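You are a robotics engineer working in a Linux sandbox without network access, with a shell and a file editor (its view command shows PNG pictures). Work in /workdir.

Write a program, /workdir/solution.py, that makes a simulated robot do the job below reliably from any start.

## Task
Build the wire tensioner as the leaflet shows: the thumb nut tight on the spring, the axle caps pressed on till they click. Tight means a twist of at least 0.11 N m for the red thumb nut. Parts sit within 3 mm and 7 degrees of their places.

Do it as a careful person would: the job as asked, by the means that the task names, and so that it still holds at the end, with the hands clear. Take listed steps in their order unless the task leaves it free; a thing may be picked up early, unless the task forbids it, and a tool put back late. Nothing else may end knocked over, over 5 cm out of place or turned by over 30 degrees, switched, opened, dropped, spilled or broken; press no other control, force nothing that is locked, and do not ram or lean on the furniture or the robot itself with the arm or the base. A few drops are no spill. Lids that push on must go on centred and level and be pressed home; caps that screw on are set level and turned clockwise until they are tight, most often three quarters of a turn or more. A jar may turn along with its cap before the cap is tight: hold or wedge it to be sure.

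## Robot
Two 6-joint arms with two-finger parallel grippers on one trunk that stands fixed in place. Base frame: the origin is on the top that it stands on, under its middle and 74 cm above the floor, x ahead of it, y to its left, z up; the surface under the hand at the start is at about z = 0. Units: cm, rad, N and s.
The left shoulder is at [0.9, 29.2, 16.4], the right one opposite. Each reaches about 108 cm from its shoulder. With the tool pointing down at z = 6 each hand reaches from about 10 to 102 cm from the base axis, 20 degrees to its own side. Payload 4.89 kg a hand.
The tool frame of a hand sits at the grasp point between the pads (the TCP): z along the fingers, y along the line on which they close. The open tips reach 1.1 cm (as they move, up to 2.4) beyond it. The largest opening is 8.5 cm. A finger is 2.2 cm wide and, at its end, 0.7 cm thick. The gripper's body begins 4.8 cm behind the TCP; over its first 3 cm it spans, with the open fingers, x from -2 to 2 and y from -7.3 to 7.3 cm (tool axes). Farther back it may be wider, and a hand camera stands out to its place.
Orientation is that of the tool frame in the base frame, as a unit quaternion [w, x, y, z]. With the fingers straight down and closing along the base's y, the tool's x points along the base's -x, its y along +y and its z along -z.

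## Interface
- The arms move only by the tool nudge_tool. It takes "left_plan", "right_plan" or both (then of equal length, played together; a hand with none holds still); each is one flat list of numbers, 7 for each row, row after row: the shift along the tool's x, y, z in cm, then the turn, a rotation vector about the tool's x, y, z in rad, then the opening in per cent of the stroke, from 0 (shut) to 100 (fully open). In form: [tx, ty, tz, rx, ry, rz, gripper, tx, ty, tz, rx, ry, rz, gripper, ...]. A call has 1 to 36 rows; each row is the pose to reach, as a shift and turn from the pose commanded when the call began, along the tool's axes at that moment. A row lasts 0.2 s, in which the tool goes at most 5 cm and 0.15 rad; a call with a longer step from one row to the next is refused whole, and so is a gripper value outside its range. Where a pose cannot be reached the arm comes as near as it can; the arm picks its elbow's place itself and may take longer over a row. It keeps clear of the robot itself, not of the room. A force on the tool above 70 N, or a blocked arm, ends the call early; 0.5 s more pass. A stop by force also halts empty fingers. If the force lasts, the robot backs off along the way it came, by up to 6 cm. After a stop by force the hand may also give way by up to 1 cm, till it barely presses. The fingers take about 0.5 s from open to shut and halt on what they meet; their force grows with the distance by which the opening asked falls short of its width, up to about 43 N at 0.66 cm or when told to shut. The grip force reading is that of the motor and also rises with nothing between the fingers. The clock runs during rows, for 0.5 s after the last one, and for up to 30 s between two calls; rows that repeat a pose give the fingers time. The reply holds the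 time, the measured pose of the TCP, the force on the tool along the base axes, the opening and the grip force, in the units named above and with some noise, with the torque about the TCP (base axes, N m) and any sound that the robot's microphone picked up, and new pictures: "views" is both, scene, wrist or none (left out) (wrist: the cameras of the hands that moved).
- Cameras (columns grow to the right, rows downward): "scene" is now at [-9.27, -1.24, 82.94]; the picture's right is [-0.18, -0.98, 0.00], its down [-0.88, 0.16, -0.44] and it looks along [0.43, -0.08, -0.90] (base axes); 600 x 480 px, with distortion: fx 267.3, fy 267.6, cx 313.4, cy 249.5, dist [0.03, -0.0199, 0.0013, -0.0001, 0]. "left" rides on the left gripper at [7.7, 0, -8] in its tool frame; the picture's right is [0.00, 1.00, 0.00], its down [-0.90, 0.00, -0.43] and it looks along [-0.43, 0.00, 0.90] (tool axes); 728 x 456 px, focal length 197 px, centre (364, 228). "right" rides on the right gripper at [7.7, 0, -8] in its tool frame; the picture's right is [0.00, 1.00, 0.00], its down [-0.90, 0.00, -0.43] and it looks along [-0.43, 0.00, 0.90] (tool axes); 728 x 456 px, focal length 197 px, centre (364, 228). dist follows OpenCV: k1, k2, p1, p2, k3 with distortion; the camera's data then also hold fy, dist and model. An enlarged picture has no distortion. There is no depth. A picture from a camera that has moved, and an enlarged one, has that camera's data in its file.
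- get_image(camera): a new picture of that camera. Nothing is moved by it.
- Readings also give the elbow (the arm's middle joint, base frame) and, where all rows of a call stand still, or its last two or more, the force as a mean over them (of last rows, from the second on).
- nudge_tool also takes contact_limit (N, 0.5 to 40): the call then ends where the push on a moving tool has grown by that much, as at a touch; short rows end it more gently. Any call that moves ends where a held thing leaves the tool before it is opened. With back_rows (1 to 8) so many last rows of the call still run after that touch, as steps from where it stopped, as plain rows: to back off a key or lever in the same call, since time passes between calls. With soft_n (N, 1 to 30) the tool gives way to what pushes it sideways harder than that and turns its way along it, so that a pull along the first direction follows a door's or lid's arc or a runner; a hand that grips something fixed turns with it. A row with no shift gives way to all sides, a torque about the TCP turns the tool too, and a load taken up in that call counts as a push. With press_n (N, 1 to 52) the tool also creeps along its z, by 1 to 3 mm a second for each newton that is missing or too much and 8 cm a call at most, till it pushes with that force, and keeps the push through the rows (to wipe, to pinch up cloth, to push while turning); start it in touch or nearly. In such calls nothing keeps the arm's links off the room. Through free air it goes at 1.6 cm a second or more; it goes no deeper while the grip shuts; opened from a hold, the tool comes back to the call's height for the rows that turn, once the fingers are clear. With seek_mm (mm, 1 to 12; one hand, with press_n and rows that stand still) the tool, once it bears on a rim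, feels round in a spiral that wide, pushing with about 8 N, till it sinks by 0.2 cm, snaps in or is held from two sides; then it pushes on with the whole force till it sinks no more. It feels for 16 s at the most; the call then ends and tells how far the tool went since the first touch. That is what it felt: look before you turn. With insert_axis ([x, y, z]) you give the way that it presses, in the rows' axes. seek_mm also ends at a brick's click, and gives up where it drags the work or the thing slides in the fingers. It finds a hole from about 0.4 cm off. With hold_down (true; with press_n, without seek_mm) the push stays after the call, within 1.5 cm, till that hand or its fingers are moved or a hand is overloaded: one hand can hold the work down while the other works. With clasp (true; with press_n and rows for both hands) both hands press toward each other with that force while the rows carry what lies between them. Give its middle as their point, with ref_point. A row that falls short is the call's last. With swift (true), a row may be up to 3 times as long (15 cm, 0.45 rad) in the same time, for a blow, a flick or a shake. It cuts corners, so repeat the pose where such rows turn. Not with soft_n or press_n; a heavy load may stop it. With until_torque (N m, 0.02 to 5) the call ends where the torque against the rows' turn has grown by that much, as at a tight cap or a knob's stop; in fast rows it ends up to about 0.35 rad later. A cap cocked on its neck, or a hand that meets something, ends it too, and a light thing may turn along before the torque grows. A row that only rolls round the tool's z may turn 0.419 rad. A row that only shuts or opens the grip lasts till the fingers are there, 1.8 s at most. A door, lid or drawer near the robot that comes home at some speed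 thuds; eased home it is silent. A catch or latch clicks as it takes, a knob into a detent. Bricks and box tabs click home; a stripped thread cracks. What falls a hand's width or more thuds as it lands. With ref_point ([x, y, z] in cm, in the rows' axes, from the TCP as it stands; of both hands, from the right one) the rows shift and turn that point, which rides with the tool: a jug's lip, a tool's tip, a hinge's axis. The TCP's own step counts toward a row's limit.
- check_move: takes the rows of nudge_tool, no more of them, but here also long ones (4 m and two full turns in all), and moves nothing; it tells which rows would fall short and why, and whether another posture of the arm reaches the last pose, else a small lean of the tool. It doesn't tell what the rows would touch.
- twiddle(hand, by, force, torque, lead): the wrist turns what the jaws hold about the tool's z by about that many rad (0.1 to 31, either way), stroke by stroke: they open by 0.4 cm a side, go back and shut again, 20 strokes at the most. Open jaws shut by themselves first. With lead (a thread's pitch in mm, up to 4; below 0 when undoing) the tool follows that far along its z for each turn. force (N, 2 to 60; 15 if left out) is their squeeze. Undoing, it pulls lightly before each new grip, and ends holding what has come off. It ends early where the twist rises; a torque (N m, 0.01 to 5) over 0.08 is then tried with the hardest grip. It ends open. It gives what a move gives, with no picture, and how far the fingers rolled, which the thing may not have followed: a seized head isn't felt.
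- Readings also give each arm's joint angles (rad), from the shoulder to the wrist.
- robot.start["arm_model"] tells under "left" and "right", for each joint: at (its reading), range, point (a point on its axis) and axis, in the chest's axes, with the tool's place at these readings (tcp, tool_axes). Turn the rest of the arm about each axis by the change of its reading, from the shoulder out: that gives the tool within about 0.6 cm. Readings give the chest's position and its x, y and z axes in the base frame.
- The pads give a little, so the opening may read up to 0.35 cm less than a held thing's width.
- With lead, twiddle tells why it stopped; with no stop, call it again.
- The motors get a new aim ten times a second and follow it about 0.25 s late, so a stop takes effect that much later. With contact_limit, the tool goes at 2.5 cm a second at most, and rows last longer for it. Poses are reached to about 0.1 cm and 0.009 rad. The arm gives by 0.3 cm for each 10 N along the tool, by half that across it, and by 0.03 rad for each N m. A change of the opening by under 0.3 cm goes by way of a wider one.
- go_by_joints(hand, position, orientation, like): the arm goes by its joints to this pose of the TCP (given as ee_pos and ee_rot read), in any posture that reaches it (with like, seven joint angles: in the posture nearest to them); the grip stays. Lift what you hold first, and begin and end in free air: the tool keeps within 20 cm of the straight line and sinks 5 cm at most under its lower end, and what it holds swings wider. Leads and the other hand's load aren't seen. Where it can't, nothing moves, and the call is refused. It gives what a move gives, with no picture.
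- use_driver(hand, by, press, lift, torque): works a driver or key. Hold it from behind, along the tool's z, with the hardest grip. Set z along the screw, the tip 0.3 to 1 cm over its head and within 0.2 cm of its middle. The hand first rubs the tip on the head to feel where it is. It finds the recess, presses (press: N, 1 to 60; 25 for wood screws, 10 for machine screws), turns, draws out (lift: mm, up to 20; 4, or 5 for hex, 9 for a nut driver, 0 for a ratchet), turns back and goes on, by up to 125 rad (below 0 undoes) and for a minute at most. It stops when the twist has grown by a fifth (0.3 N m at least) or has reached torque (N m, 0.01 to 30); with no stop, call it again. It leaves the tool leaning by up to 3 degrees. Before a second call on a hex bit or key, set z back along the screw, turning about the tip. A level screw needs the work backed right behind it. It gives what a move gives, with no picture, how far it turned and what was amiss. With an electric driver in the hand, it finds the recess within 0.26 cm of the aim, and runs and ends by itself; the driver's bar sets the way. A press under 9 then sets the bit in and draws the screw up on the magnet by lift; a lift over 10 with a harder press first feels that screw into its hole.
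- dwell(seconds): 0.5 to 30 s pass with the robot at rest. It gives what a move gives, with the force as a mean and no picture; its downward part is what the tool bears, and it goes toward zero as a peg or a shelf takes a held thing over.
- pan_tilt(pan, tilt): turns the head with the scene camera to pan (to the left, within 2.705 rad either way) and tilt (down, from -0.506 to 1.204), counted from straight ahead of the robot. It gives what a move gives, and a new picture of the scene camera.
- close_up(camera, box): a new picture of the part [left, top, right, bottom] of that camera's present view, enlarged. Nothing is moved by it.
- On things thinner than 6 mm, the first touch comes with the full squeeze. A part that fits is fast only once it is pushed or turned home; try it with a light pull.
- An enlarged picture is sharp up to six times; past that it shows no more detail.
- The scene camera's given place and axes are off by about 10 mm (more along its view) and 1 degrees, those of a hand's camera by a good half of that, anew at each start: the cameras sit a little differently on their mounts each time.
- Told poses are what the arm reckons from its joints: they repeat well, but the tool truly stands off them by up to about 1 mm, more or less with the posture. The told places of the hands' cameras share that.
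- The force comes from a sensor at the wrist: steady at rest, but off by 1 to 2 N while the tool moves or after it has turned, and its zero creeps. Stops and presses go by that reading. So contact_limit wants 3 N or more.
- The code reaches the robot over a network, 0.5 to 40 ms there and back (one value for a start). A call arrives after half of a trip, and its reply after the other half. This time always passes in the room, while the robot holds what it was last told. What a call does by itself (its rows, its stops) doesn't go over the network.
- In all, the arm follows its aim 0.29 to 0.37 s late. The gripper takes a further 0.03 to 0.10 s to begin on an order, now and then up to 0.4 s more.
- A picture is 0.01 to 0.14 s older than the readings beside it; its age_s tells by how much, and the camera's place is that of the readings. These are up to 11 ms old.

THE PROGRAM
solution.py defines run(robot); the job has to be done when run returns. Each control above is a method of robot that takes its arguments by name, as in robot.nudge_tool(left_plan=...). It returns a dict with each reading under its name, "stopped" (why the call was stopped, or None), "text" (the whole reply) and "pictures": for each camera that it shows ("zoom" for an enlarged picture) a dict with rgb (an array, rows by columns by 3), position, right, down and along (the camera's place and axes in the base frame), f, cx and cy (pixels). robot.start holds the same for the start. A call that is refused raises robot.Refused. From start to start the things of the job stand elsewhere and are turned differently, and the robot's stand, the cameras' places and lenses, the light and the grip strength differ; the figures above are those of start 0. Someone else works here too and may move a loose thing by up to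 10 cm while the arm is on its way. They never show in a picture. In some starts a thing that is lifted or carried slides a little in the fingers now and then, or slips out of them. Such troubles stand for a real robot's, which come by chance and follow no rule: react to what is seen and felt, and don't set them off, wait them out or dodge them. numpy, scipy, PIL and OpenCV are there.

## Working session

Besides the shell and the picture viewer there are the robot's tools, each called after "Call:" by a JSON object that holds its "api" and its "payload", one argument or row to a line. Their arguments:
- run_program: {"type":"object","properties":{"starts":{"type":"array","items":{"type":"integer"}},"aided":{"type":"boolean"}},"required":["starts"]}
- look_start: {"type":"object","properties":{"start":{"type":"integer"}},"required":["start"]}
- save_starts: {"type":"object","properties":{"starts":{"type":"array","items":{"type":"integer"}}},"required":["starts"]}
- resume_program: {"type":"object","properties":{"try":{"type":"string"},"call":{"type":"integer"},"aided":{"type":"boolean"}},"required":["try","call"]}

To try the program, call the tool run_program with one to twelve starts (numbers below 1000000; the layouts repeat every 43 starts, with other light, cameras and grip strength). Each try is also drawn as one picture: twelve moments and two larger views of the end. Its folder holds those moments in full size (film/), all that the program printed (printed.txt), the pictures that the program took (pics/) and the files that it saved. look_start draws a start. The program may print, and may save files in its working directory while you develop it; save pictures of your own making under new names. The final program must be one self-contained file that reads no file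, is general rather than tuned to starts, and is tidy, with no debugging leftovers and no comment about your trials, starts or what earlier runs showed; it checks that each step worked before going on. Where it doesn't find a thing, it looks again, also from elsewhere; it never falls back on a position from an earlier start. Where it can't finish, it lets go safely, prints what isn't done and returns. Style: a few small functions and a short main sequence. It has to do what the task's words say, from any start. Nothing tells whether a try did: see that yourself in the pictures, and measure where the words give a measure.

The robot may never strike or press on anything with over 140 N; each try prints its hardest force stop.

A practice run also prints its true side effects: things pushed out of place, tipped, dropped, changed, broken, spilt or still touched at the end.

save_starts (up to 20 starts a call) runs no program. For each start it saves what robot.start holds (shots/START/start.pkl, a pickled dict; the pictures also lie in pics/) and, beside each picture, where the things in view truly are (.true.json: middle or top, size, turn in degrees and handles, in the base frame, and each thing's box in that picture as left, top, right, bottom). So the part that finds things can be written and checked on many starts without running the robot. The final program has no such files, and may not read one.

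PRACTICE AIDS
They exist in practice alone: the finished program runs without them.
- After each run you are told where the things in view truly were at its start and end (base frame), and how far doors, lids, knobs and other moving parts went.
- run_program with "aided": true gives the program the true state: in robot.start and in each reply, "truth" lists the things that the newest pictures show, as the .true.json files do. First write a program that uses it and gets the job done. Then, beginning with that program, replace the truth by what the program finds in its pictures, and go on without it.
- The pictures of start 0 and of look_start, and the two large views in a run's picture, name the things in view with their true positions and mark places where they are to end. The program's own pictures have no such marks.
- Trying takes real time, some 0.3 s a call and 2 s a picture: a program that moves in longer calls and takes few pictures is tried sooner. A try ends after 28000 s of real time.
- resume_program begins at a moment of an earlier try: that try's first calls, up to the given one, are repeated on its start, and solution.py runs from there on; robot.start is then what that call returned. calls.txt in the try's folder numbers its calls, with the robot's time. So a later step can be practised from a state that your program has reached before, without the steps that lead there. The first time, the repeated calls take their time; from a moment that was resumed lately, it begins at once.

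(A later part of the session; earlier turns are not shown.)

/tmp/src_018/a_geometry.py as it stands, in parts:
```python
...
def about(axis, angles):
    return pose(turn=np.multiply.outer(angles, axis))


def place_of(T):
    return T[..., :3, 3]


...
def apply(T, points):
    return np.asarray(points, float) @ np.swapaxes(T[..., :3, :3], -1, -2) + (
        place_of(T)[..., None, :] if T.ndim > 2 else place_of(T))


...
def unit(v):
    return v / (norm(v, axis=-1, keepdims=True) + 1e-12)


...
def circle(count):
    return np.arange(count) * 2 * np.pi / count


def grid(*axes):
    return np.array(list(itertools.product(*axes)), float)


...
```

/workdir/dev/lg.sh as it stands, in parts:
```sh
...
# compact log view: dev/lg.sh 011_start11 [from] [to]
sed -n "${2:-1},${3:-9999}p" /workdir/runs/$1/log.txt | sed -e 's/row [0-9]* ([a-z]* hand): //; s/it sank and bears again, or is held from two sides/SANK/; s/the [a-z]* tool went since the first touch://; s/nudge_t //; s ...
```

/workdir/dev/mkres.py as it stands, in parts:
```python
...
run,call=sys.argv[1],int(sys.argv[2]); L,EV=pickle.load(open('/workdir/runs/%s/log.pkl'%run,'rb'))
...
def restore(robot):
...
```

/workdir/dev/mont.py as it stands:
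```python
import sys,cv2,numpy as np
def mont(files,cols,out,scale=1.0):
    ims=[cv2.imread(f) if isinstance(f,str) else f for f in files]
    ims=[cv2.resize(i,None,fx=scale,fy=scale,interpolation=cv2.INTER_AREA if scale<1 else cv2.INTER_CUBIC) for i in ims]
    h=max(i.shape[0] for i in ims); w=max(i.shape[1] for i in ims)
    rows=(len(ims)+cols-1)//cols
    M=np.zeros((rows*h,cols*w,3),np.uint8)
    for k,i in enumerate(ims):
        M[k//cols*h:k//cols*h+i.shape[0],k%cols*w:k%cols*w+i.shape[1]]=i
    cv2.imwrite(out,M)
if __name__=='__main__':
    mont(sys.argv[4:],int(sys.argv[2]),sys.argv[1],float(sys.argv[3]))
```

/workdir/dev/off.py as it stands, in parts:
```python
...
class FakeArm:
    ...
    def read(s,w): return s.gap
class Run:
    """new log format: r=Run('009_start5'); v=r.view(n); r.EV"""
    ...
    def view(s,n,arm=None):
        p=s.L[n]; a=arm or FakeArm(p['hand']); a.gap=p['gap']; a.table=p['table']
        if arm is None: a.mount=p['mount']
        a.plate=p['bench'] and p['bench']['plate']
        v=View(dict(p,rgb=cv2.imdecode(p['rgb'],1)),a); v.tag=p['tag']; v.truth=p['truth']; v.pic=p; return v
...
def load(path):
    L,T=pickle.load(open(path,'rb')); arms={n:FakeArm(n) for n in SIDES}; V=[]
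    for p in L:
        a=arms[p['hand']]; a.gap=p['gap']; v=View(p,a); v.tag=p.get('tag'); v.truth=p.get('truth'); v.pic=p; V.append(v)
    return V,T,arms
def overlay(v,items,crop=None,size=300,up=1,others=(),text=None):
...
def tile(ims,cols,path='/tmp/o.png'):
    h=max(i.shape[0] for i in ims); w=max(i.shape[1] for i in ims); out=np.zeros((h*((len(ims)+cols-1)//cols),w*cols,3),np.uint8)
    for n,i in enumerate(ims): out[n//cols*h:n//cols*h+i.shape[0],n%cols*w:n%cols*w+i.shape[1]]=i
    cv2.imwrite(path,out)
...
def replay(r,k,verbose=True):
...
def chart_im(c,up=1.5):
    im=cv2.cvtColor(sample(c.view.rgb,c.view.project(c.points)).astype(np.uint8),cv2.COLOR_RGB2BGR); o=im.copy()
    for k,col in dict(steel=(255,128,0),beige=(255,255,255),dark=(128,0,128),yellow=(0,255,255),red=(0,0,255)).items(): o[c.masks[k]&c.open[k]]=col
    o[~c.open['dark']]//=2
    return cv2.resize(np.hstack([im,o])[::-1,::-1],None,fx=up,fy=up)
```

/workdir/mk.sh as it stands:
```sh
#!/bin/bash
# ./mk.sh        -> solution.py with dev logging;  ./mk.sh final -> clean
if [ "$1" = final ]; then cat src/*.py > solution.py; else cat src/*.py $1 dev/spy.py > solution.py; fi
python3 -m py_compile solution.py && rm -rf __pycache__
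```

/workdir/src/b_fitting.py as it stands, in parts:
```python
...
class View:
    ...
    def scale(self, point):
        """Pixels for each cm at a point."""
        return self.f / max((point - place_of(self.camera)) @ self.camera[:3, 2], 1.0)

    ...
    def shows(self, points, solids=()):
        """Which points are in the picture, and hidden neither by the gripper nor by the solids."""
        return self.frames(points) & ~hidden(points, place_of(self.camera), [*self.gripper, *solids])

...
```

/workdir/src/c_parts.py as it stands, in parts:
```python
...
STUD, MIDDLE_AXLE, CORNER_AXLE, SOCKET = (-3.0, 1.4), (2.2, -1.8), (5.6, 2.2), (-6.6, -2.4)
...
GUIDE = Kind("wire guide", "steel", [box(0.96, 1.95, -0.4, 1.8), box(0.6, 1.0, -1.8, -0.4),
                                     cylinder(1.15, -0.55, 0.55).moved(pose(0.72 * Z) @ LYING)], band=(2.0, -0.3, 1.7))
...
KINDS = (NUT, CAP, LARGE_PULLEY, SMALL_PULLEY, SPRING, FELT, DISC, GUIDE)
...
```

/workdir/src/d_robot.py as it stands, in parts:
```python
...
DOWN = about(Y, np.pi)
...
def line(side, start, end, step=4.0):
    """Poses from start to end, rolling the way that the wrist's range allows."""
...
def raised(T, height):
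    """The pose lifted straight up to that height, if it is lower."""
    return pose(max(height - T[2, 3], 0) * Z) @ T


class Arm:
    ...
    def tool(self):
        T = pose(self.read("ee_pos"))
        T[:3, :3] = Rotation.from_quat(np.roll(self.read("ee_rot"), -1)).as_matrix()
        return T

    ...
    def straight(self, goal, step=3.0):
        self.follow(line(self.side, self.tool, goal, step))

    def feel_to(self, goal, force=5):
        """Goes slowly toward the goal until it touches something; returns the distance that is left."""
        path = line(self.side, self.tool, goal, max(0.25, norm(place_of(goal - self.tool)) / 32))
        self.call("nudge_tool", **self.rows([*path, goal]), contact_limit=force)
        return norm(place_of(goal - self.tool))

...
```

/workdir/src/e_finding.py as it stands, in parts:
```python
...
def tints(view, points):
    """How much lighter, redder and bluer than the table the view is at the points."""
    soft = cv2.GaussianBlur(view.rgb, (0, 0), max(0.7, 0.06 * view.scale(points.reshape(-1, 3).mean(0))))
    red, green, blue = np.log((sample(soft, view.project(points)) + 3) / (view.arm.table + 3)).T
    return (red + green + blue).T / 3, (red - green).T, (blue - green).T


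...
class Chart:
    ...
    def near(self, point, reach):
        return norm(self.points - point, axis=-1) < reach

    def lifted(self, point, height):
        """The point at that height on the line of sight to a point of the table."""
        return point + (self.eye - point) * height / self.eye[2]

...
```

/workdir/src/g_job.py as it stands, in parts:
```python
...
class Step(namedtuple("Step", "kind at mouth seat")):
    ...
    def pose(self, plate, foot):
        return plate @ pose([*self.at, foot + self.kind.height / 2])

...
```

```bash
cd /workdir; awk '$1>=96 && $1<=270' runs/021_start27/log.txt | sed -e 's/row [0-9]* ([a-z]* hand): //; s/  */ /g' | cut -c1-210
```

```text
 96 169 renew #1 survey 8.7s thumb nut 0.77 [10.2 27.7 0.6] tilt 0 err [-0.04 -0.08 -0.07] true tilt 0 | felt pad 0.67 [17.4 17.9 0.4] tilt 0 err [-0.15 -0.14 -0.06] true tilt 0 | axle cap 0.63 [15.2 11.9 0.8] 
 96 169 ===== wire guide real 438
103 188 renew #2 inspect 2.4s wire guide 0.54 [35.4 -1.7 1.8] tilt 0 err [ 0.02 -0.07 0. ] true tilt 0
103 188 way ('right', 0) 0.3s
110 200 held 0.15 [ 0.13 -0.01 -0. ] [-0. -0.01 -0. ] 0.29 pic 35
111 202 pick (array([ 0.15, -0.01, 2.7 ]), 'pitch 0', 'lean 0', 'gap', 2.0, 40.2)
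114 206 held 0.88 [ 0. -0. 0.56] [-0. 0.27 -0. ] 0.36 pic 36
117 207 held 0.06 [ 0. -0.01 -0.04] [-0. -0.01 0. ] 0.30 pic 37
118 207 plate [ 0.01 -0.01] 0.003 0.53 pic 38
120 211 nudge_t ['contact_limit'] touch [24.6, 9.84, 7.36]
120 211 in wire guide foot 0.80 post-part [-0.03 -0.02 0.01]
125 217 plate [0.01 0.03] 0.000 0.50 pic 39
126 217 foot None 0.20 pic 40
129 218 plate [-0.01 -0. ] -0.001 0.48 pic 41
130 218 foot None 0.26 pic 42
135 226 !! TROUBLE in build/make_fast : the wire guide does not sit in its place
138 231 ===== wire guide real 519
141 233 plate [ 0. -0.01] -0.000 0.49 pic 43
142 233 foot None 0.27 pic 44
150 243 renew #3 inspect 6.3s felt pad 0.66 [17.6 17.9 0.4] tilt 0 err [ 0.06 -0.11 -0.06] true tilt 0 | axle cap 0.63 [15.3 11.9 0.8] tilt 0 err [-0.06 -0.09 0. ] true tilt 0 | wire guide 0.57 [24.3 8.6 2.1] t
157 256 renew #4 inspect 5.8s wire guide 0.44 [24.4 8.5 2.9] tilt 98 err [ 0.02 -0.3 0.11] true tilt 115
157 256 way ('right', 0) 1.7s
157 256 no route to [24. 6. 9.]
157 256 no route to [24. 6. 9.]
157 256 !! TROUBLE in build/fetch/pick_up : there is no way to the wire guide
160 265 ===== wire guide real 567
164 272 plate [0. 0.] 0.000 0.49 pic 48
165 272 foot None 0.26 pic 49
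177 289 renew #5 inspect 6.3s wire guide 0.43 [24.4 8.5 2.9] tilt 95 err [-0.01 -0.33 0.09] true tilt 115
177 289 way ('left', 2) 2.7s
183 311 use left
189 319 renew #6 inspect 4.3s wire guide 0.48 [24.4 8.8 2.1] tilt 90 err [ 0.01 0.03 -0.71] true tilt 115
189 319 way ('left', 8) 2.2s
196 332 held 0.04 [ 0.03 -0.01 0.01] [ 0. -0. -0.] 0.46 pic 55
197 334 pick (array([-0.68, -0.01, 2.27]), 'pitch 105', 'lean 14', 'gap', 2.0, 39.2)
200 337 held 0.76 [-0. 0. -0.27] [ 0. -0.27 -0. ] 0.42 pic 56
203 339 held 0.22 [-0. -0.01 -0.2 ] [-0. -0.01 0. ] 0.45 pic 57
204 343 nudge_t ['contact_limit'] touch [32.17, 20.35, 3.42]
214 357 renew #7 inspect 17.1s wire guide 0.72 [32. 19.9 1.4] tilt 89 err [-0.01 0.04 0.05] true tilt 90
214 357 way ('left', 2) 1.3s
219 375 nudge_t ['contact_limit'] touch [31.16, 17.73, 4.86]
219 375 !! TROUBLE in build/fetch/pick_up : the fingers met something beside the wire guide
222 380 ===== wire guide real 761
225 383 plate [ 0.05 -0.01] 0.000 0.57 pic 61
226 383 foot None 0.28 pic 62
238 400 renew #8 inspect 4.5s wire guide 0.71 [32. 19.9 1.4] tilt 90 err [-0.01 0.05 0.05] true tilt 90 | felt pad 0.62 [35. 27.4 1.2] tilt 0 err [-0.09 0. -0.06] true tilt 0 | spring 0.60 [26.6 16.3 1.7] tilt 
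238 400 way ('left', 8) 1.6s
245 413 held 0.05 [0.04 0. 0. ] [-0. 0.01 0. ] 0.44 pic 66
246 415 pick (array([-0.62, 0. , 2.3 ]), 'pitch 89', 'lean 0', 'gap', 2.0, 39.3)
249 417 held 0.10 [-0. -0.01 0.06] [ 0. 0.02 -0. ] 0.38 pic 67
250 420 nudge_t ['contact_limit'] touch [31.75, 19.34, 3.66]
260 433 renew #9 inspect 6.6s wire guide 0.73 [32.1 20. 1.4] tilt 89 err [-0.01 -0.03 0.05] true tilt 90
260 433 way ('left', 2) 1.1s
265 445 nudge_t ['contact_limit'] touch [31.27, 17.69, 4.81]
265 445 !! TROUBLE in build/fetch/pick_up : the fingers met something beside the wire guide
268 451 ===== wire guide real 854
```

```bash
cd /workdir; cat > /tmp/a.py <<'E'
exec(open('/workdir/dev/off.py').read())
r=Run('021_start27'); ims=[]
for n in (34,35,36,37,38,40,42,44):
    v=r.view(n); h=v.pic['held']; items=[]
    t=[t for t in v.truth if t['name']=='wire guide']
    print(n,v.tag,t and (t[0]['centre'],t[0]['tilt'],t[0]['yaw']), h and place_of(v.tool@h[1]),place_of(v.tool))
    c=t[0]['centre'] if t else place_of(v.tool@h[1])
    if h: items=[(GUIDE,v.tool@h[1])]
    ims.append(overlay(v,[],(c,3.2),320,text=str(n)))
    if n in(35,36,37,38): ims.append(overlay(v,items,(c,3.2),320,text=str(n)))
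tile(ims,4)
E
python3 /tmp/a.py
```

```text
34 build/fetch/pick_up ([35.4, -1.6, 1.8], 0, 62.0) None [35.447 -1.72   8.533]
35 build/fetch/pick_up/measure_held ([35.5, -1.6, 1.8], 1, 60.0) [35.489 -1.713  1.826] [35.501 -1.707  4.523]
36 build/put_on/carry_over/measure_held ([24.8, 10.7, 6.0], 1, 89.0) [24.794 10.515  5.989] [24.792 10.69   8.684]
37 build/put_on/carry_over/measure_held ([24.7, 10.5, 6.6], 14, 89.0) [24.724 10.403  6.   ] [24.698  9.717  9.19 ]
38 build/put_on/track_plate ([24.7, 10.5, 6.6], 14, 89.0) [24.736 10.4    6.035] [24.699  9.726  9.187]
40 build/make_fast/foot_height ([24.4, 8.8, 2.8], 115, -89.0) None [24.726  9.753  7.868]
42 build/make_fast/grip_on_post/over_post/foot_height ([24.4, 8.8, 2.8], 115, -89.0) None [24.744 10.571  8.352]
44 build/grip_on_post/over_post/foot_height ([24.4, 8.8, 2.8], 115, -89.0) None [24.68  10.476  8.335]
```

View /tmp/o.png

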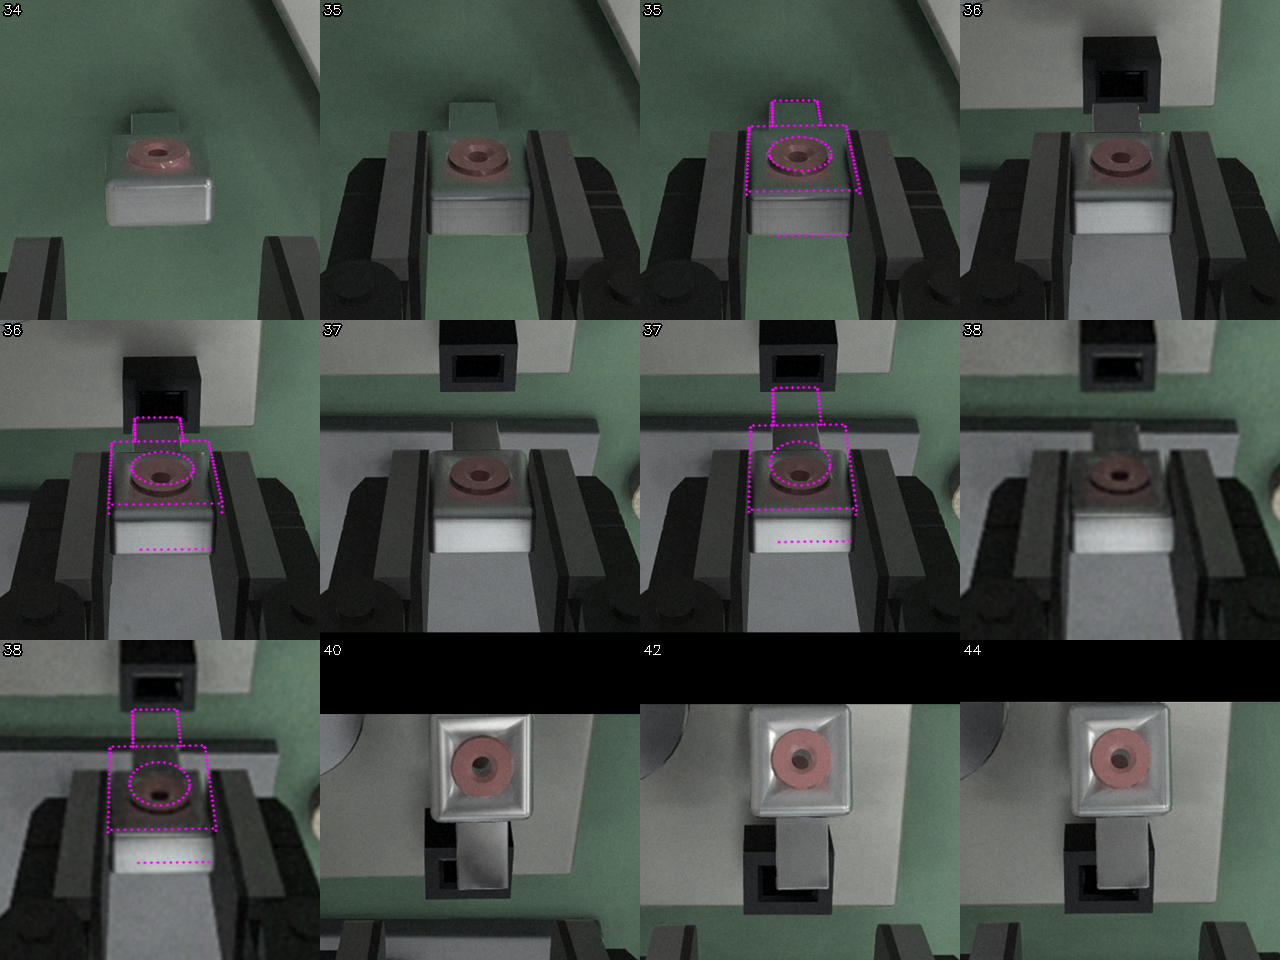

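```bash
cd /workdir; cat > /tmp/a.py <<'E'
exec(open('/workdir/dev/off.py').read())
r=Run('021_start27'); ims=[]
for n in range(58,93):
    v=r.view(n)
    if v.tag.endswith('pick_up'):
        t=[t for t in v.truth if t['name']=='wire guide']
        print(n,v.pic['call'],v.arm.name,v.tag,t and (t[0]['centre'],t[0]['tilt'],t[0]['yaw']),place_of(v.tool),v.tool[:3,2],v.tool[:3,0],v.tool[:3,1],v.pic['gap'])
        g=[T for k,T,s in v.pic['bench']['loose'] if KINDS[k] is GUIDE][0]; print('   guide axis',g[:3,2],g[:3,1])
        ims.append(overlay(v,[(GUIDE,g)],(t[0]['centre'],4),400,text=str(n)))
tile(ims,3)
E
python3 /tmp/a.py; grep -n touch runs/021_start27/log.txt | tail -8 | cut -c1-150; cat dev/heldset.py
```

```text
60 217 left build/fetch/pick_up ([32.0, 19.9, 1.3], 90, 68.0) [31.172 17.688  7.523] [ 0.255  0.658 -0.708] [0.254 0.661 0.706] [ 0.933 -0.359  0.001] 3.0
   guide axis [-0.358 -0.934  0.   ] [ 0.934 -0.358 -0.   ]
65 241 left build/fetch/pick_up ([32.0, 19.9, 1.3], 90, 68.0) [31.796 19.317  7.606] [ 0.001 -0.004 -1.   ] [-0.342 -0.94   0.003] [-0.94   0.342 -0.002] 3.0
   guide axis [-0.347 -0.938 -0.   ] [ 0.938 -0.347 -0.   ]
70 263 left build/fetch/pick_up ([32.1, 20.0, 1.3], 90, 69.0) [31.345 17.672  7.494] [ 0.242  0.665 -0.707] [0.24  0.665 0.707] [ 0.94  -0.341  0.001] 2.95
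   guide axis [-0.34 -0.94  0.  ] [ 0.94 -0.34  0.  ]
77 299 right build/fetch/pick_up ([32.1, 20.0, 1.3], 90, 69.0) [31.369 17.587  7.503] [ 0.25   0.658 -0.71 ] [0.251 0.664 0.704] [ 0.935 -0.354  0.001] 3.0
   guide axis [-0.36  -0.933  0.   ] [ 0.933 -0.36   0.   ]
82 324 right build/fetch/pick_up ([32.1, 20.0, 1.3], 90, 69.0) [31.309 17.555  7.643] [ 0.246  0.661 -0.709] [0.245 0.665 0.705] [ 0.938 -0.348  0.002] 3.05
   guide axis [-0.349 -0.937 -0.   ] [ 0.937 -0.349 -0.   ]
87 349 right build/fetch/pick_up ([32.1, 20.0, 1.3], 90, 69.0) [31.903 19.121  7.491] [-0.  0. -1.] [-0.344 -0.939 -0.   ] [-0.939  0.344  0.   ] 3.0
   guide axis [-0.348 -0.937 -0.   ] [ 0.937 -0.348 -0.   ]
92 371 right build/fetch/pick_up ([32.1, 20.1, 1.3], 90, 69.0) [31.38  17.706  7.524] [ 0.241  0.664 -0.707] [0.251 0.661 0.707] [ 0.937 -0.348 -0.008] 3.0
   guide axis [-0.356 -0.935 -0.   ] [ 0.935 -0.356 -0.   ]
45:204  343     nudge_t ['contact_limit'] row 14 (left hand): touch [32.17, 20.35, 3.42]
48:219  375     nudge_t ['contact_limit'] row 7 (left hand): touch [31.16, 17.73, 4.86]
58:250  420     nudge_t ['contact_limit'] row 15 (left hand): touch [31.75, 19.34, 3.66]
61:265  445     nudge_t ['contact_limit'] row 8 (left hand): touch [31.27, 17.69, 4.81]
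71:301  515     nudge_t ['contact_limit'] row 8 (right hand): touch [31.2, 17.77, 4.66]
78:326  560     nudge_t ['contact_limit'] row 7 (right hand): touch [31.2, 17.66, 4.75]
88:358  615     nudge_t ['contact_limit'] row 15 (right hand): touch [31.74, 19.34, 3.54]
91:373  641     nudge_t ['contact_limit'] row 8 (right hand): touch [31.22, 17.71, 4.81]
exec(open('/workdir/dev/off.py').read())
import re
def heldset(pats=('018_','020_')):
    out=[]
    for d in sorted(glob.glob('/workdir/runs/*')):
        name=d.split('/')[-1]
        if not name.startswith(pats): continue
        r=Run(name); log=open(d+'/log.txt').read()
        tips={h:float(re.findall(r'calibrate %s True.*tip (\S+)'%h,log)[0]) for h in SIDES}
        for m in re.finditer(r'held (\S+) \[(.*?)\] \[(.*?)\] (\S+) pic (\d+)',log):
            n=int(m[5]); p=r.L[n]; kind=KINDS[p['held'][0]]; v=r.view(n)
            c=[t for t in p['truth'] or [] if KN.get(t['name']) is kind and norm(apply(inv(v.tool),t['centre'])-[0,0,2])<3]
            if not c: continue
            out.append(dict(run=name,n=n,pic={k:x for k,x in p.items() if k not in('truth','bench')},tip=tips[p['hand']],kind=p['held'][0],before=p['held'][1],true=apply(inv(v.tool),c[0]['centre']),tilt=c[0]['tilt'],yaw=c[0]['yaw'],d=np.array(m[2].split(),float),turn=np.array(m[3].split(),float),score=float(m[4]),first='pick_up' in p['tag'],tool=v.tool))
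    return out
if __name__=='__main__':
    H=heldset(); pickle.dump(H,open('/tmp/held.pkl','wb')); print(len(H))
    prev=None
    for h in H:
        b=place_of(h['before']); est=b+h['d']; slide=h['true']-(b if h['first'] else prev['true']); err=est-h['true']
        if norm(err[[0,2]])>0.22 or norm(slide[[0,2]])>0.25:
            print(h['run'],h['n'],KINDS[h['kind']].name[-6:],'first' if h['first'] else 'carry','slide',slide[[0,2]].round(2),'meas',h['d'][[0,2]],'turn %.2f'%h['turn'][1],'err',err[[0,2]].round(2),h['score'],'tilt %d/%d'%(np.degrees(tilt_of(h['tool']@h['before'])),h['tilt']),'lean %d'%np.degrees(tilt_of(h['tool']@DOWN)))
        prev=h
    E=np.array([place_of(h['before'])+h['d']-h['true'] for h in H]); print(E.mean(0),E.std(0))
```

View /tmp/o.png

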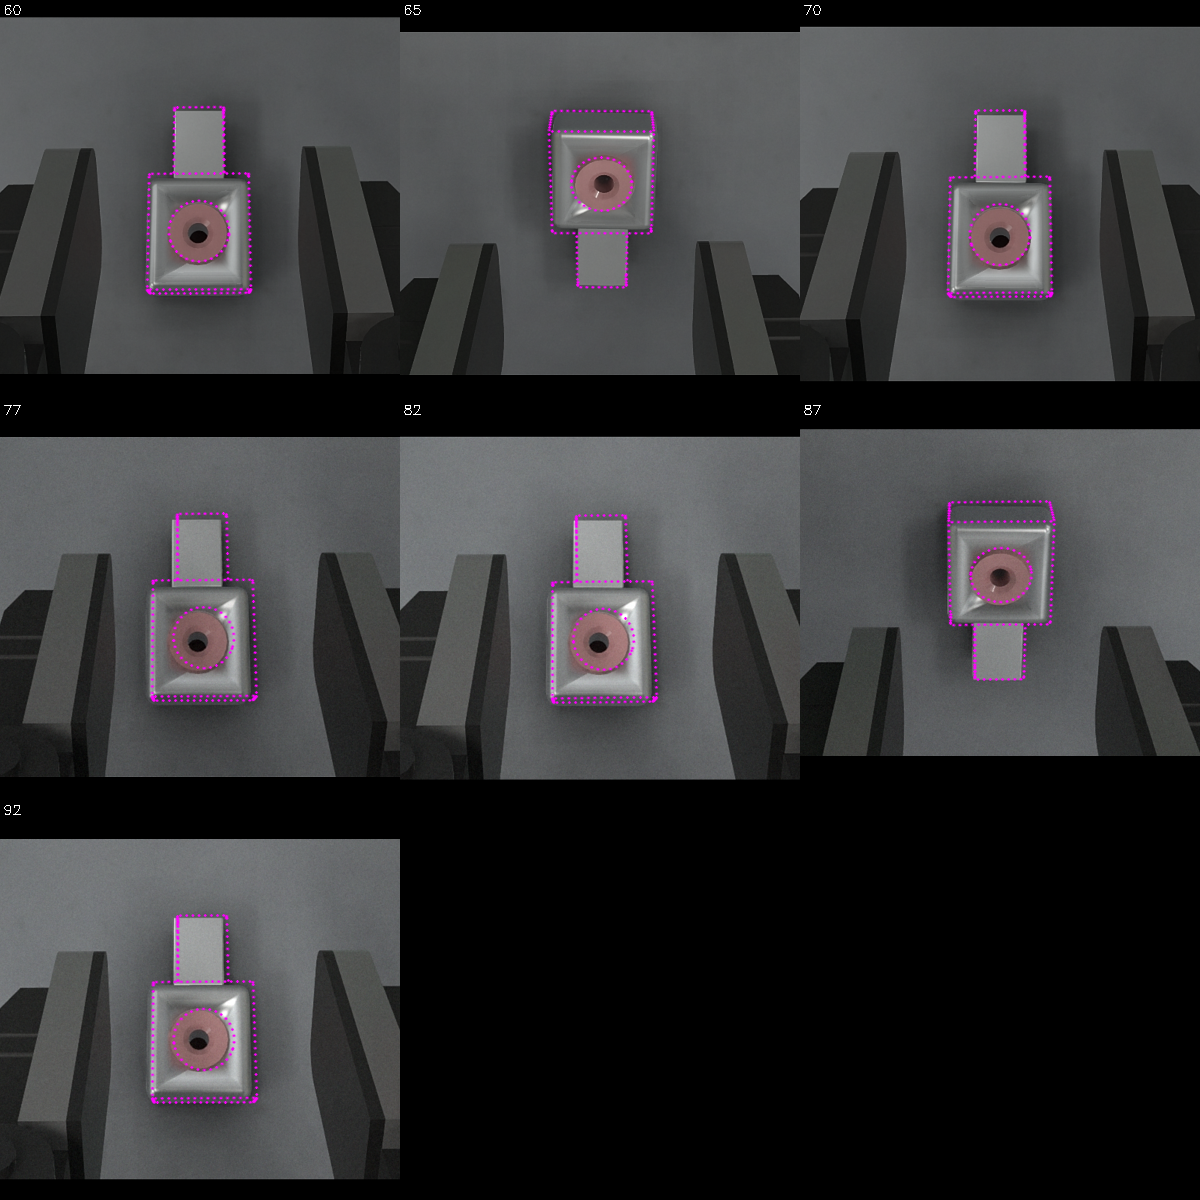

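```bash
cd /workdir; cat dev/mkres.py; ls dev; sed -n 215,221p runs/021_start27/calls.txt
```

```text
"""python3 dev/mkres.py run call [retry] -> dev/_res.py : devrun that continues with the bench state as logged before that call"""
import sys,pickle,re,numpy as np
run,call=sys.argv[1],int(sys.argv[2]); L,EV=pickle.load(open('/workdir/runs/%s/log.pkl'%run,'rb'))
past=[p for p in L if p['call']<=call and p['bench']]; log=open('/workdir/runs/%s/log.txt'%run).read()
A={}
for h in ('left','right'):
    p=([past[-1]]+[p for p in past if p['hand']==h])[-1]; A[h]=dict(mount=p['mount'].tolist(),table=p['table'].tolist(),plate=p['bench']['plate'].tolist(),tip=float((re.findall(r'calibrate %s True.*tip (\S+)'%h,log)+[-0.07])[0]))
p=past[-1]; b=p['bench']
S=dict(A=A,hand=p['hand'],furn=[(k,T.tolist()) for k,T in b['furn']],done=b['done'],loose=[(k,T.tolist(),float(s)) for k,T,s in b['loose']],held=p['held'] and (p['held'][0],p['held'][1].tolist()))
open('/workdir/dev/_res.py','w').write('''
STATE=%r
def restore(robot):
    bench=Bench(robot); S=STATE
    robot.start.setdefault('pictures',{})
    for a in bench.arms:
        s=S['A'][a.name]; a.mount,a.table,a.plate,a.near_error=np.array(s['mount']),np.array(s['table']),np.array(s['plate']),s['tip']; a.opening=a.read('finger_gap')
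        robot.start['pictures'][a.name]=robot.get_image(camera=a.name)['pictures'][a.name]
        if a.name==S['hand']: bench.arm=a
    bench.furniture=[Thing([BRAKE_BOARD,PULLEY_BOARD,LEAFLET][k],np.array(T)) for k,T in S['furn']]
    bench.done=STEPS[:S['done']]; bench.loose=[Thing(KINDS[k],np.array(T),s) for k,T,s in S['loose']]
    bench.walls,bench.corners=([w.moved(pose(place_of(np.array(S['A']['left']['plate'])))) for w in Q] for Q in (WALLS,FAR_CORNERS))
    if S['held'] and bench.arm.read('grip_force')>5: bench.arm.held=Thing(KINDS[S['held'][0]],np.array(S['held'][1]),0.55); bench.arm.span=bench.arm.read('finger_gap'); bench.arm.opening=0
    return bench
'''%S+open(sys.argv[3]).read())
_res.py
a.png
b.png
b_short.py
c1.py
c2.py
cal.pkl
cal1.py
cal2.pkl
cal2.py
cal3.pkl
cam.py
capd.py
dims.py
ed.py
evc.py
evg.py
evset.py
fb.py
fb2.py
heldset.py
k1.py
k2.py
k3.py
lg.sh
lib0.py
lst.py
m1.py
m2.py
m3.py
m4.py
m5.py
m6.py
m7.py
m8.py
m9.py
mk1.py
mk2.py
mk3.py
mk4.py
mkres.py
mock.py
mont.py
off.py
op.py
p1.py
pr1.py
pr2.py
pr3.py
pr4.py
pr5.py
probe.py
rb.py
res.py
sm.py
spy.py
t1.py
t2.py
t3.py
t4.py
t5.py
v1.py
v2.py
v3.py
v4.py
v5.py
v6.py
v7.py
vh.py
vh2.py
x_mess.py
215 369.7 s check_move
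216 372.0 s nudge_tool
217 372.1 s close_up
218 373.3 s nudge_tool
219 375.2 s nudge_tool
220 376.7 s nudge_tool
221 377.8 s nudge_tool
```

```bash
cd /workdir; cat > /tmp/body.py <<'E'
def devrun(robot):
    bench=restore(robot); arm=bench.arm; T0=arm.tool
    top=apply(arm.plate,[*STUD,8.2])
    def ft():
        arm.call('dwell',seconds=0.6); return np.array(arm.read('force')),np.array(arm.read('ft_torque'))
    def probe(T,down):
        arm.straight(T); f0,t0=ft(); left=arm.feel_to(pose(-down*Z)@T,4); f,t=ft(); R=arm.tool[:3,:3]
        f,t=(f-f0)@R,(t-t0)@R
        print('left %.2f'%left,'stud in tool',apply(inv(arm.tool),top),'f',f,'foot',100*np.cross(f,t)/(f@f))
        arm.straight(T)
    probe(T0,2.4)
    robot.get_image(camera='scene')
    H=pose(5*Z)@T0
    arm.straight(H)
    ahead=unit(T0[:3,2]*[1,1,0]); side=np.cross(Z,ahead)
    off=(top-place_of(T0))@side
    for d,s in((0,0),(-1.5,0),(-3,0),(-4.5,0),(-6,0),(1.5,0),(0,2.5),(0,-2.5),(-3,2.5),(-3,4)):
        T=pose(d*ahead+(off+s)*side)@T0
        T=pose(max(0,-d)*Z+1*Z)@T
        arm.straight(pose((place_of(T)-place_of(H))*[1,1,0]+3*Z)@H); probe(T,min(6,T[2,3]-3.7)); arm.straight(raised(arm.tool,H[2,3]+3))
E
python3 dev/mkres.py 021_start27 218 /tmp/body.py && ./mk.sh dev/_res.py
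```

```text
(no output)
```

Call:
{"api": "resume_program", "payload": {
  "try": "021_start27",
  "call": 218,
  "aided": true
}}

```text
start 27: the program ran to its end; ended at 499 s after 79 calls; force stops 0; side effects: none; picture: runs/022_start27/film.png
truly, at the start (base frame, cm): felt pad middle [35.1, 27.4, 1.3], turned -26.0 degrees; felt pad middle [17.5, 18.0, 0.5], turned 81.0 degrees; pressure disc middle [39.5, 10.8, 0.6], turned 13.0 degrees; brake spring middle [26.6, 16.4, 1.7], turned 115.0 degrees; large wire pulley middle [13.7, 3.8, 0.6], turned -105.0 degrees; small wire pulley middle [29.0, -13.9, 1.4], turned 153.0 degrees; wire guide middle [35.4, -1.6, 1.8], turned 62.0 degrees; axle cap middle [16.8, -8.1, 0.8], turned 57.0 degrees; axle cap middle [15.4, 12.0, 0.8], turned -124.0 degrees; tensioner leaflet middle [53.2, 3.0, 13.3], turned -91.0 degrees; varnish tin middle [64.0, 57.0, 6.0], turned -78.0 degrees; pulley board middle [29.2, -17.1, 1.1], turned -85.0 degrees; tensioner plate middle [27.0, 4.0, 4.1], turned -90.0 degrees; brake board middle [29.4, 24.8, 0.8], turned -91.0 degrees
truly, at the end (base frame, cm): felt pad middle [35.1, 27.4, 1.3], turned -26.0 degrees; felt pad middle [17.5, 18.0, 0.5], turned 81.0 degrees; pressure disc middle [39.5, 10.8, 0.6], turned 13.0 degrees; large wire pulley middle [13.7, 3.8, 0.6], turned -105.0 degrees; small wire pulley middle [29.0, -13.9, 1.4], turned 153.0 degrees; wire guide middle [32.0, 19.9, 1.3], turned 68.0 degrees; red thumb nut middle [10.2, 27.8, 0.7], turned -125.0 degrees; axle cap middle [16.8, -8.1, 0.8], turned 57.0 degrees; axle cap middle [15.4, 12.0, 0.8], turned -124.0 degrees; brake board middle [29.4, 24.8, 0.8], turned -91.0 degrees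; tensioner plate middle [27.0, 4.0, 4.1], turned -90.0 degrees; tensioner leaflet middle [53.2, 3.0, 13.3], turned -91.0 degrees; pulley board middle [29.2, -17.1, 1.1], turned -85.0 degrees
left 1.22 stud in tool [ -5.41   1.27 -10.14] f [  9.17 -11.9    6.17] foot [  2.69  -4.53 -12.74]
left 1.16 stud in tool [ -5.45   0.01 -10.08] f [-0.75  0.13 -1.31] foot [ 6.17 -1.17 -3.64]
left 2.28 stud in tool [-5.16 -0.01 -8.25] f [0.17 1.16 0.31] foot [  2.71   2.99 -12.56]
left 0.53 stud in tool [-3.07 -0.03 -8.24] f [-0.09 -0.42  0.47] foot [-0.6  -7.41 -6.78]
left 0.06 stud in tool [-2.71 -0.07 -6.47] f [-0.23  0.43  0.62] foot [-2.75  7.   -5.94]
left 0.05 stud in tool [-2.68 -0.09 -4.38] f [ 0.91 -0.44 -0.08] foot [ -1.64  -0.82 -14.46]
left 0.51 stud in tool [ -5.98  -0.01 -11.59] f [-0.17  1.75 -1.15] foot [  3.45  -7.59 -12.02]
left 0.49 stud in tool [ -4.93   2.48 -10.57] f [-0.62 -1.37 -1.04] foot [ 3.46  5.86 -9.78]
left 0.08 stud in tool [ -4.67  -2.53 -10.96] f [-0.29  0.02 -0.15] foot [  6.83   7.36 -12.47]
left 0.04 stud in tool [-2.67  2.46 -8.64] f [-0.82  1.37 -0.26] foot [  2.05  -1.23 -12.78]
left 0.40 stud in tool [-2.99  4.   -8.35] f [0.68 0.03 0.4 ] foot [  6.38  -1.31 -10.75]
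```

```bash
cd /workdir; ls runs/022_start27/pics runs/022_start27/film | tr '\n' ' '; python3 - <<'E'
import cv2,glob,numpy as np
f=sorted(glob.glob('runs/022_start27/pics/*scene.png'))[-1]; a=cv2.imread(f); print(f,a.shape)
cv2.imwrite('/tmp/o.png',cv2.resize(a,None,fx=1.6,fy=1.6))
E
```

```text
runs/022_start27/film: 00_0s.png 01_24s.png 02_64s.png 03_89s.png 04_136s.png 05_160s.png 06_203s.png 07_240s.png 08_306s.png 09_370s.png 10_447s.png 11_499s.png  runs/022_start27/pics: 251_left.json 251_left.png 252_right.json 252_right.png 258_scene.json 258_scene.png runs/022_start27/pics/258_scene.png (480, 600, 3)
```

View /tmp/o.png

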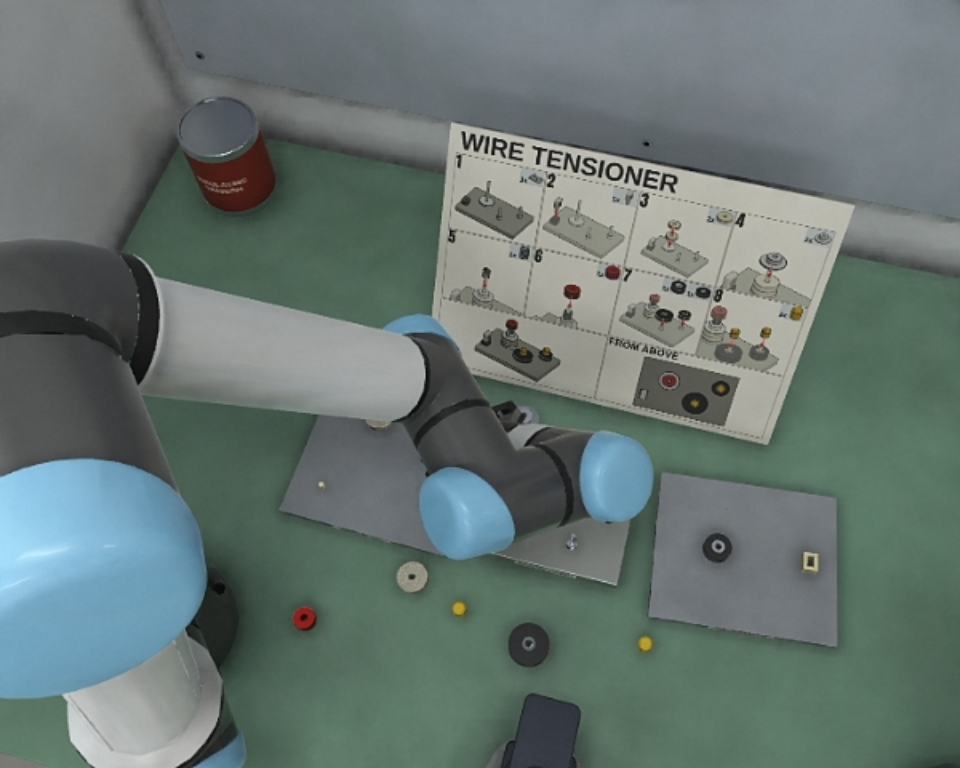

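```bash
cd /workdir; cat > /tmp/body.py <<'E'
def devrun(robot):
    bench=restore(robot); arm=bench.arm
    arm.straight(raised(arm.tool,20))
    for yaw in (0,1.57):
        T=pose([22,2,42],yaw*Z)@DOWN@about(Y,0)
        T=pose([24,-6,40])@about(X,-1.2)@about(Z,yaw)@DOWN
        arm.straight(T)
        p=robot.get_image(camera='scene')['pictures']['scene']
        c=apply(arm.tool,[0,0,-10])-p['position']; u=np.array([c@p['right'],c@p['down']])/(c@p['along'])*p['f']+[p['cx'],p['cy']]
        q=robot.close_up(camera='scene',box=[int(u[0]-100),int(u[1]-80),int(u[0]+100),int(u[1]+80)])['pictures']['zoom']
        pickle.dump((q,arm.tool),open('g%d.pkl'%yaw,'wb'))
E
python3 dev/mkres.py 021_start27 218 /tmp/body.py && ./mk.sh dev/_res.py
```

```text
(no output)
```

Call:
{"api": "resume_program", "payload": {
  "try": "021_start27",
  "call": 218,
  "aided": true
}}

```text
start 27: the program ran to its end; ended at 387 s after 10 calls; force stops 0; side effects: none; picture: runs/023_start27/film.png
truly, at the start (base frame, cm): felt pad middle [35.1, 27.4, 1.3], turned -26.0 degrees; felt pad middle [17.5, 18.0, 0.5], turned 81.0 degrees; pressure disc middle [39.5, 10.8, 0.6], turned 13.0 degrees; brake spring middle [26.6, 16.4, 1.7], turned 115.0 degrees; large wire pulley middle [13.7, 3.8, 0.6], turned -105.0 degrees; small wire pulley middle [29.0, -13.9, 1.4], turned 153.0 degrees; wire guide middle [35.4, -1.6, 1.8], turned 62.0 degrees; axle cap middle [16.8, -8.1, 0.8], turned 57.0 degrees; axle cap middle [15.4, 12.0, 0.8], turned -124.0 degrees; tensioner leaflet middle [53.2, 3.0, 13.3], turned -91.0 degrees; varnish tin middle [64.0, 57.0, 6.0], turned -78.0 degrees; pulley board middle [29.2, -17.1, 1.1], turned -85.0 degrees; tensioner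 plate middle [27.0, 4.0, 4.1], turned -90.0 degrees; brake board middle [29.4, 24.8, 0.8], turned -91.0 degrees
truly, at the end (base frame, cm): felt pad middle [35.1, 27.4, 1.3], turned -26.0 degrees; felt pad middle [17.5, 18.0, 0.5], turned 81.0 degrees; pressure disc middle [39.5, 10.8, 0.6], turned 13.0 degrees; brake spring middle [26.6, 16.4, 1.7], turned 115.0 degrees; large wire pulley middle [13.7, 3.8, 0.6], turned -105.0 degrees; small wire pulley middle [29.0, -13.9, 1.4], turned 153.0 degrees; wire guide middle [32.0, 19.9, 1.3], turned 68.0 degrees; red thumb nut middle [10.2, 27.8, 0.7], turned -125.0 degrees; axle cap middle [16.8, -8.1, 0.8], turned 57.0 degrees; axle cap middle [15.4, 12.0, 0.8], turned -124.0 degrees; tensioner plate middle [27.0, 4.0, 4.1], turned -90.0 degrees; pulley board middle [29.2, -17.1, 1.1], turned -85.0 degrees; tensioner leaflet middle [53.2, 3.0, 13.3], turned -91.0 degrees
```

```bash
cd /workdir; cat > /tmp/a.py <<'E'
exec(open('/workdir/dev/off.py').read())
ims=[]
for k in (0,1):
    q,T=pickle.load(open('/workdir/runs/023_start27/g%d.pkl'%k,'rb')); im=cv2.cvtColor(q['rgb'],cv2.COLOR_RGB2BGR)
    im=(255*(im/255)**0.6).astype(np.uint8)
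    def pr(P):
        c=apply(T,P)-q['position']; return np.array([c@q['right'],c@q['down']])/(c@q['along'])*q['f']+[q['cx'],q['cy']]
    for P in [(0,0,0),(-5.4,0,-10.1),(-4,0,-10.1),(4,0,-10.1),(-4,0,-17),(4,0,-17),(7.7,0,-8)]:
        cv2.circle(im,tuple(int(x) for x in pr(np.array(P,float))),3,(0,0,255),-1)
    ims.append(im)
tile(ims,2)
E
python3 /tmp/a.py
```

```text
(no output)
```

View /tmp/o.png

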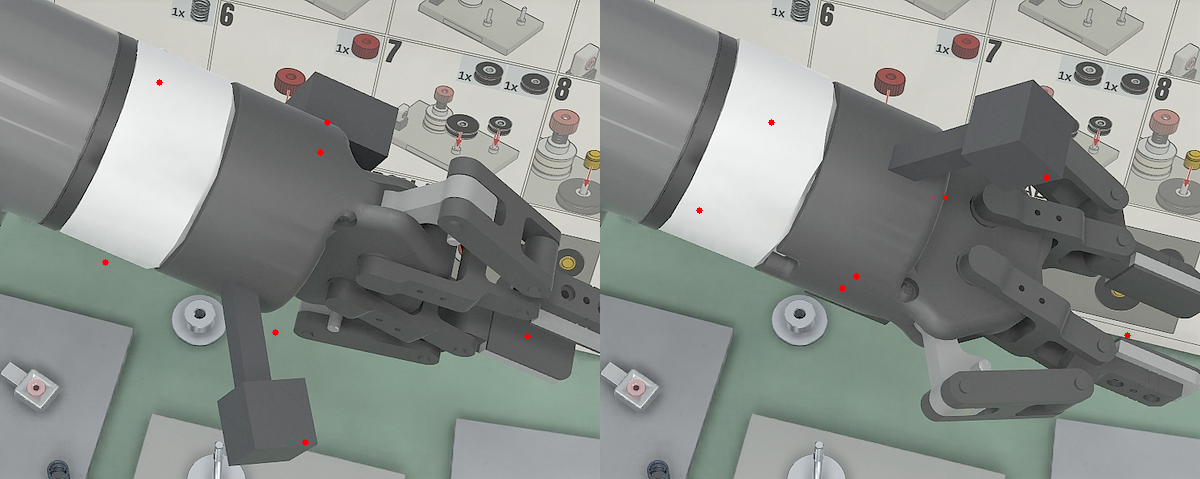

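```bash
cd /workdir; cat > /tmp/a.py <<'E'
exec(open('/workdir/dev/off.py').read())
ims=[]
for k in (0,1):
    q,T=pickle.load(open('/workdir/runs/023_start27/g%d.pkl'%k,'rb')); im=cv2.cvtColor(q['rgb'],cv2.COLOR_RGB2BGR)
    im=(255*(im/255)**0.5).astype(np.uint8); im=cv2.resize(im,None,fx=2,fy=2,interpolation=cv2.INTER_CUBIC)
    def pr(P):
        c=apply(T,P)-q['position']; return 2*(np.array([c@q['right'],c@q['down']])/(c@q['along'])*q['f']+[q['cx'],q['cy']]+[-9,2])
    def bx(lo,hi):
        C=grid(*zip(lo,hi))
        for a in C:
            for b in C:
                if (a!=b).sum()==1: cv2.line(im,tuple(int(x) for x in pr(a)),tuple(int(x) for x in pr(b)),(0,0,255),1)
    bx((-5.4,-2.2,-12),(-2.5,2.2,-8.3))
    for z in(-10,-14,-17):
        for a in circle(40): cv2.circle(im,tuple(int(x) for x in pr(np.array([3.75*np.cos(a),3.75*np.sin(a),z]))),1,(0,255,255),-1)
    for P in [(0,0,0),(7.7,0,-8)]: cv2.circle(im,tuple(int(x) for x in pr(np.array(P,float))),3,(0,0,255),-1)
    ims.append(im[100:940,300:950])
tile(ims,2)
E
python3 /tmp/a.py
```

```text
(no output)
```

View /tmp/o.png

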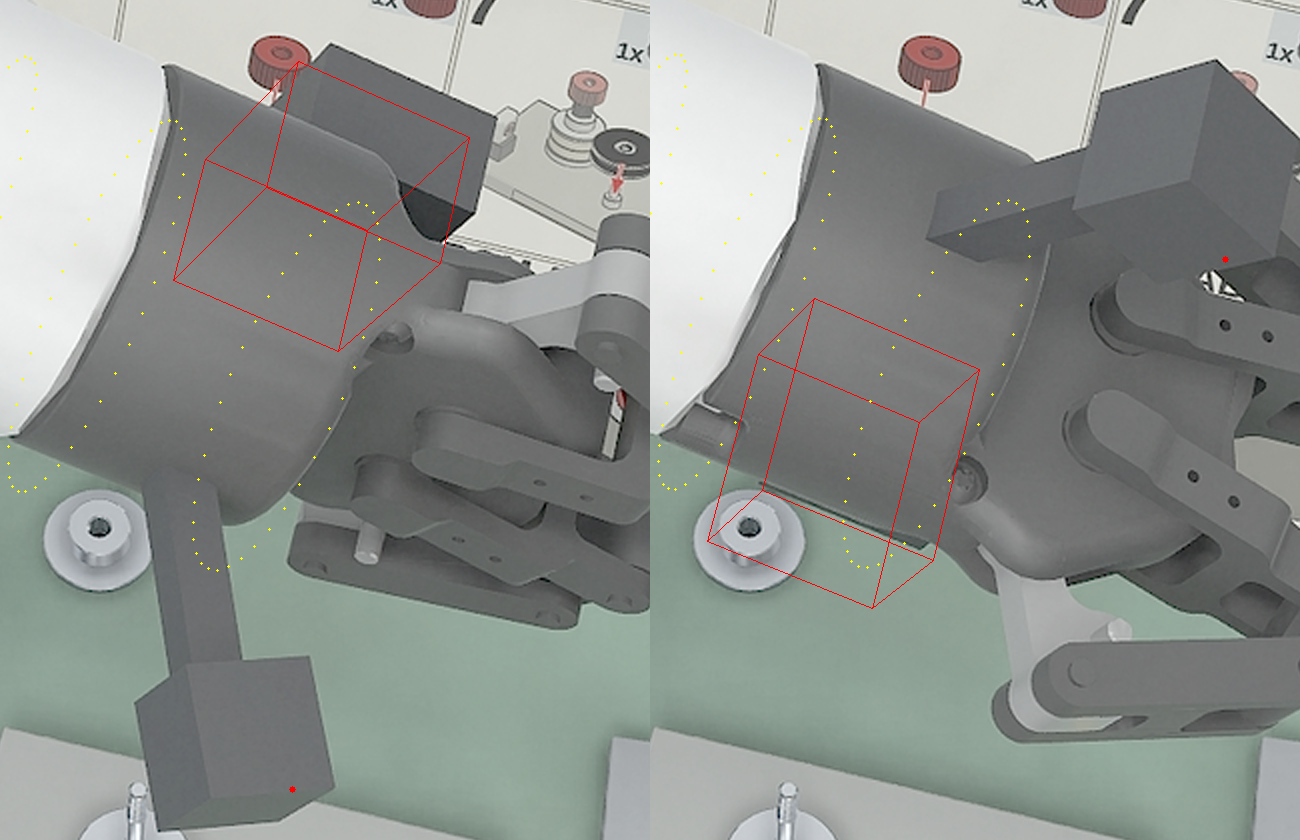

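```bash
cd /workdir; cat > /tmp/a.py <<'E'
exec(open('/workdir/dev/off.py').read())
r=Run('021_start22'); vs,charts,found,truth,fx=replay(r,1)
P=np.array([7.7,21.2,0.9]); ims=[]
for c in charts:
    if c.view.shows(P[None])[0]:
        ims.append(overlay(c.view,[],(P,4),300))
        l,w,co=tints(c.view,c.points); m=c.near(c.lifted(P,0)*0+ (c.eye+(P-c.eye)*c.eye[2]/(c.eye[2]-P[2])),0.6)
        print(c.eye,c.view.scale(P),m.sum(),m.any() and (l[m].mean(),w[m].mean(),co[m].mean(),np.percentile(co[m],[10,50,90]),c.masks['dark'][m].mean(),c.open['dark'][m].mean()))
        if m.any(): ims.append(chart_im(c,1.0)[:300])
r2=r; vs,charts,found,truth,fx=replay(r,7)
P=np.array([-7,-53.8,0.7])
for c in charts:
    if c.view.shows(P[None])[0]: ims.append(overlay(c.view,[],(P,10),300))
tile(ims,2)
E
python3 /tmp/a.py
```

```text
  ok  thumb nut      0.74 err [ 0.1   0.02 -0.07] tilt 0/0 
  ok  felt pad       0.66 err [0.01 0.09 0.43] tilt 13/0 
  ok  felt pad       0.64 err [0.14 0.08 0.5 ] tilt 16/0 
  ok  axle cap       0.61 err [ 0.28 -0.01  0.  ] tilt 0/0 
  ok  pressure disc  0.53 err [ 0.15 -0.04  0.  ] tilt 0/0 
  FALSE wire guide   0.24 at [ 8.3 21.6  1.8] tilt 0
  FALSE wire guide   0.21 at [38.2 23.4  1. ] tilt 90
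[ 7.362 23.53  37.759] 13.623036000764872 112 (np.float32(-0.87094814), np.float32(0.05155034), np.float32(0.120791025), array([0.035, 0.129, 0.192]), np.float64(0.6428571428571429), np.float64(1.0))
[ 7.362 23.53  37.759] 12.762404778303193 0 False
  ok  axle cap       0.63 err [0.01 0.1  0.  ] tilt 0/0 
  ok  large pulley   0.57 err [-0.07  0.09  0.  ] tilt 0/0 
  ok  small pulley   0.47 err [0.02 0.05 0.  ] tilt 0/0 
  FALSE spring       0.19 at [ -7.  -53.8   0.7] tilt 90
```

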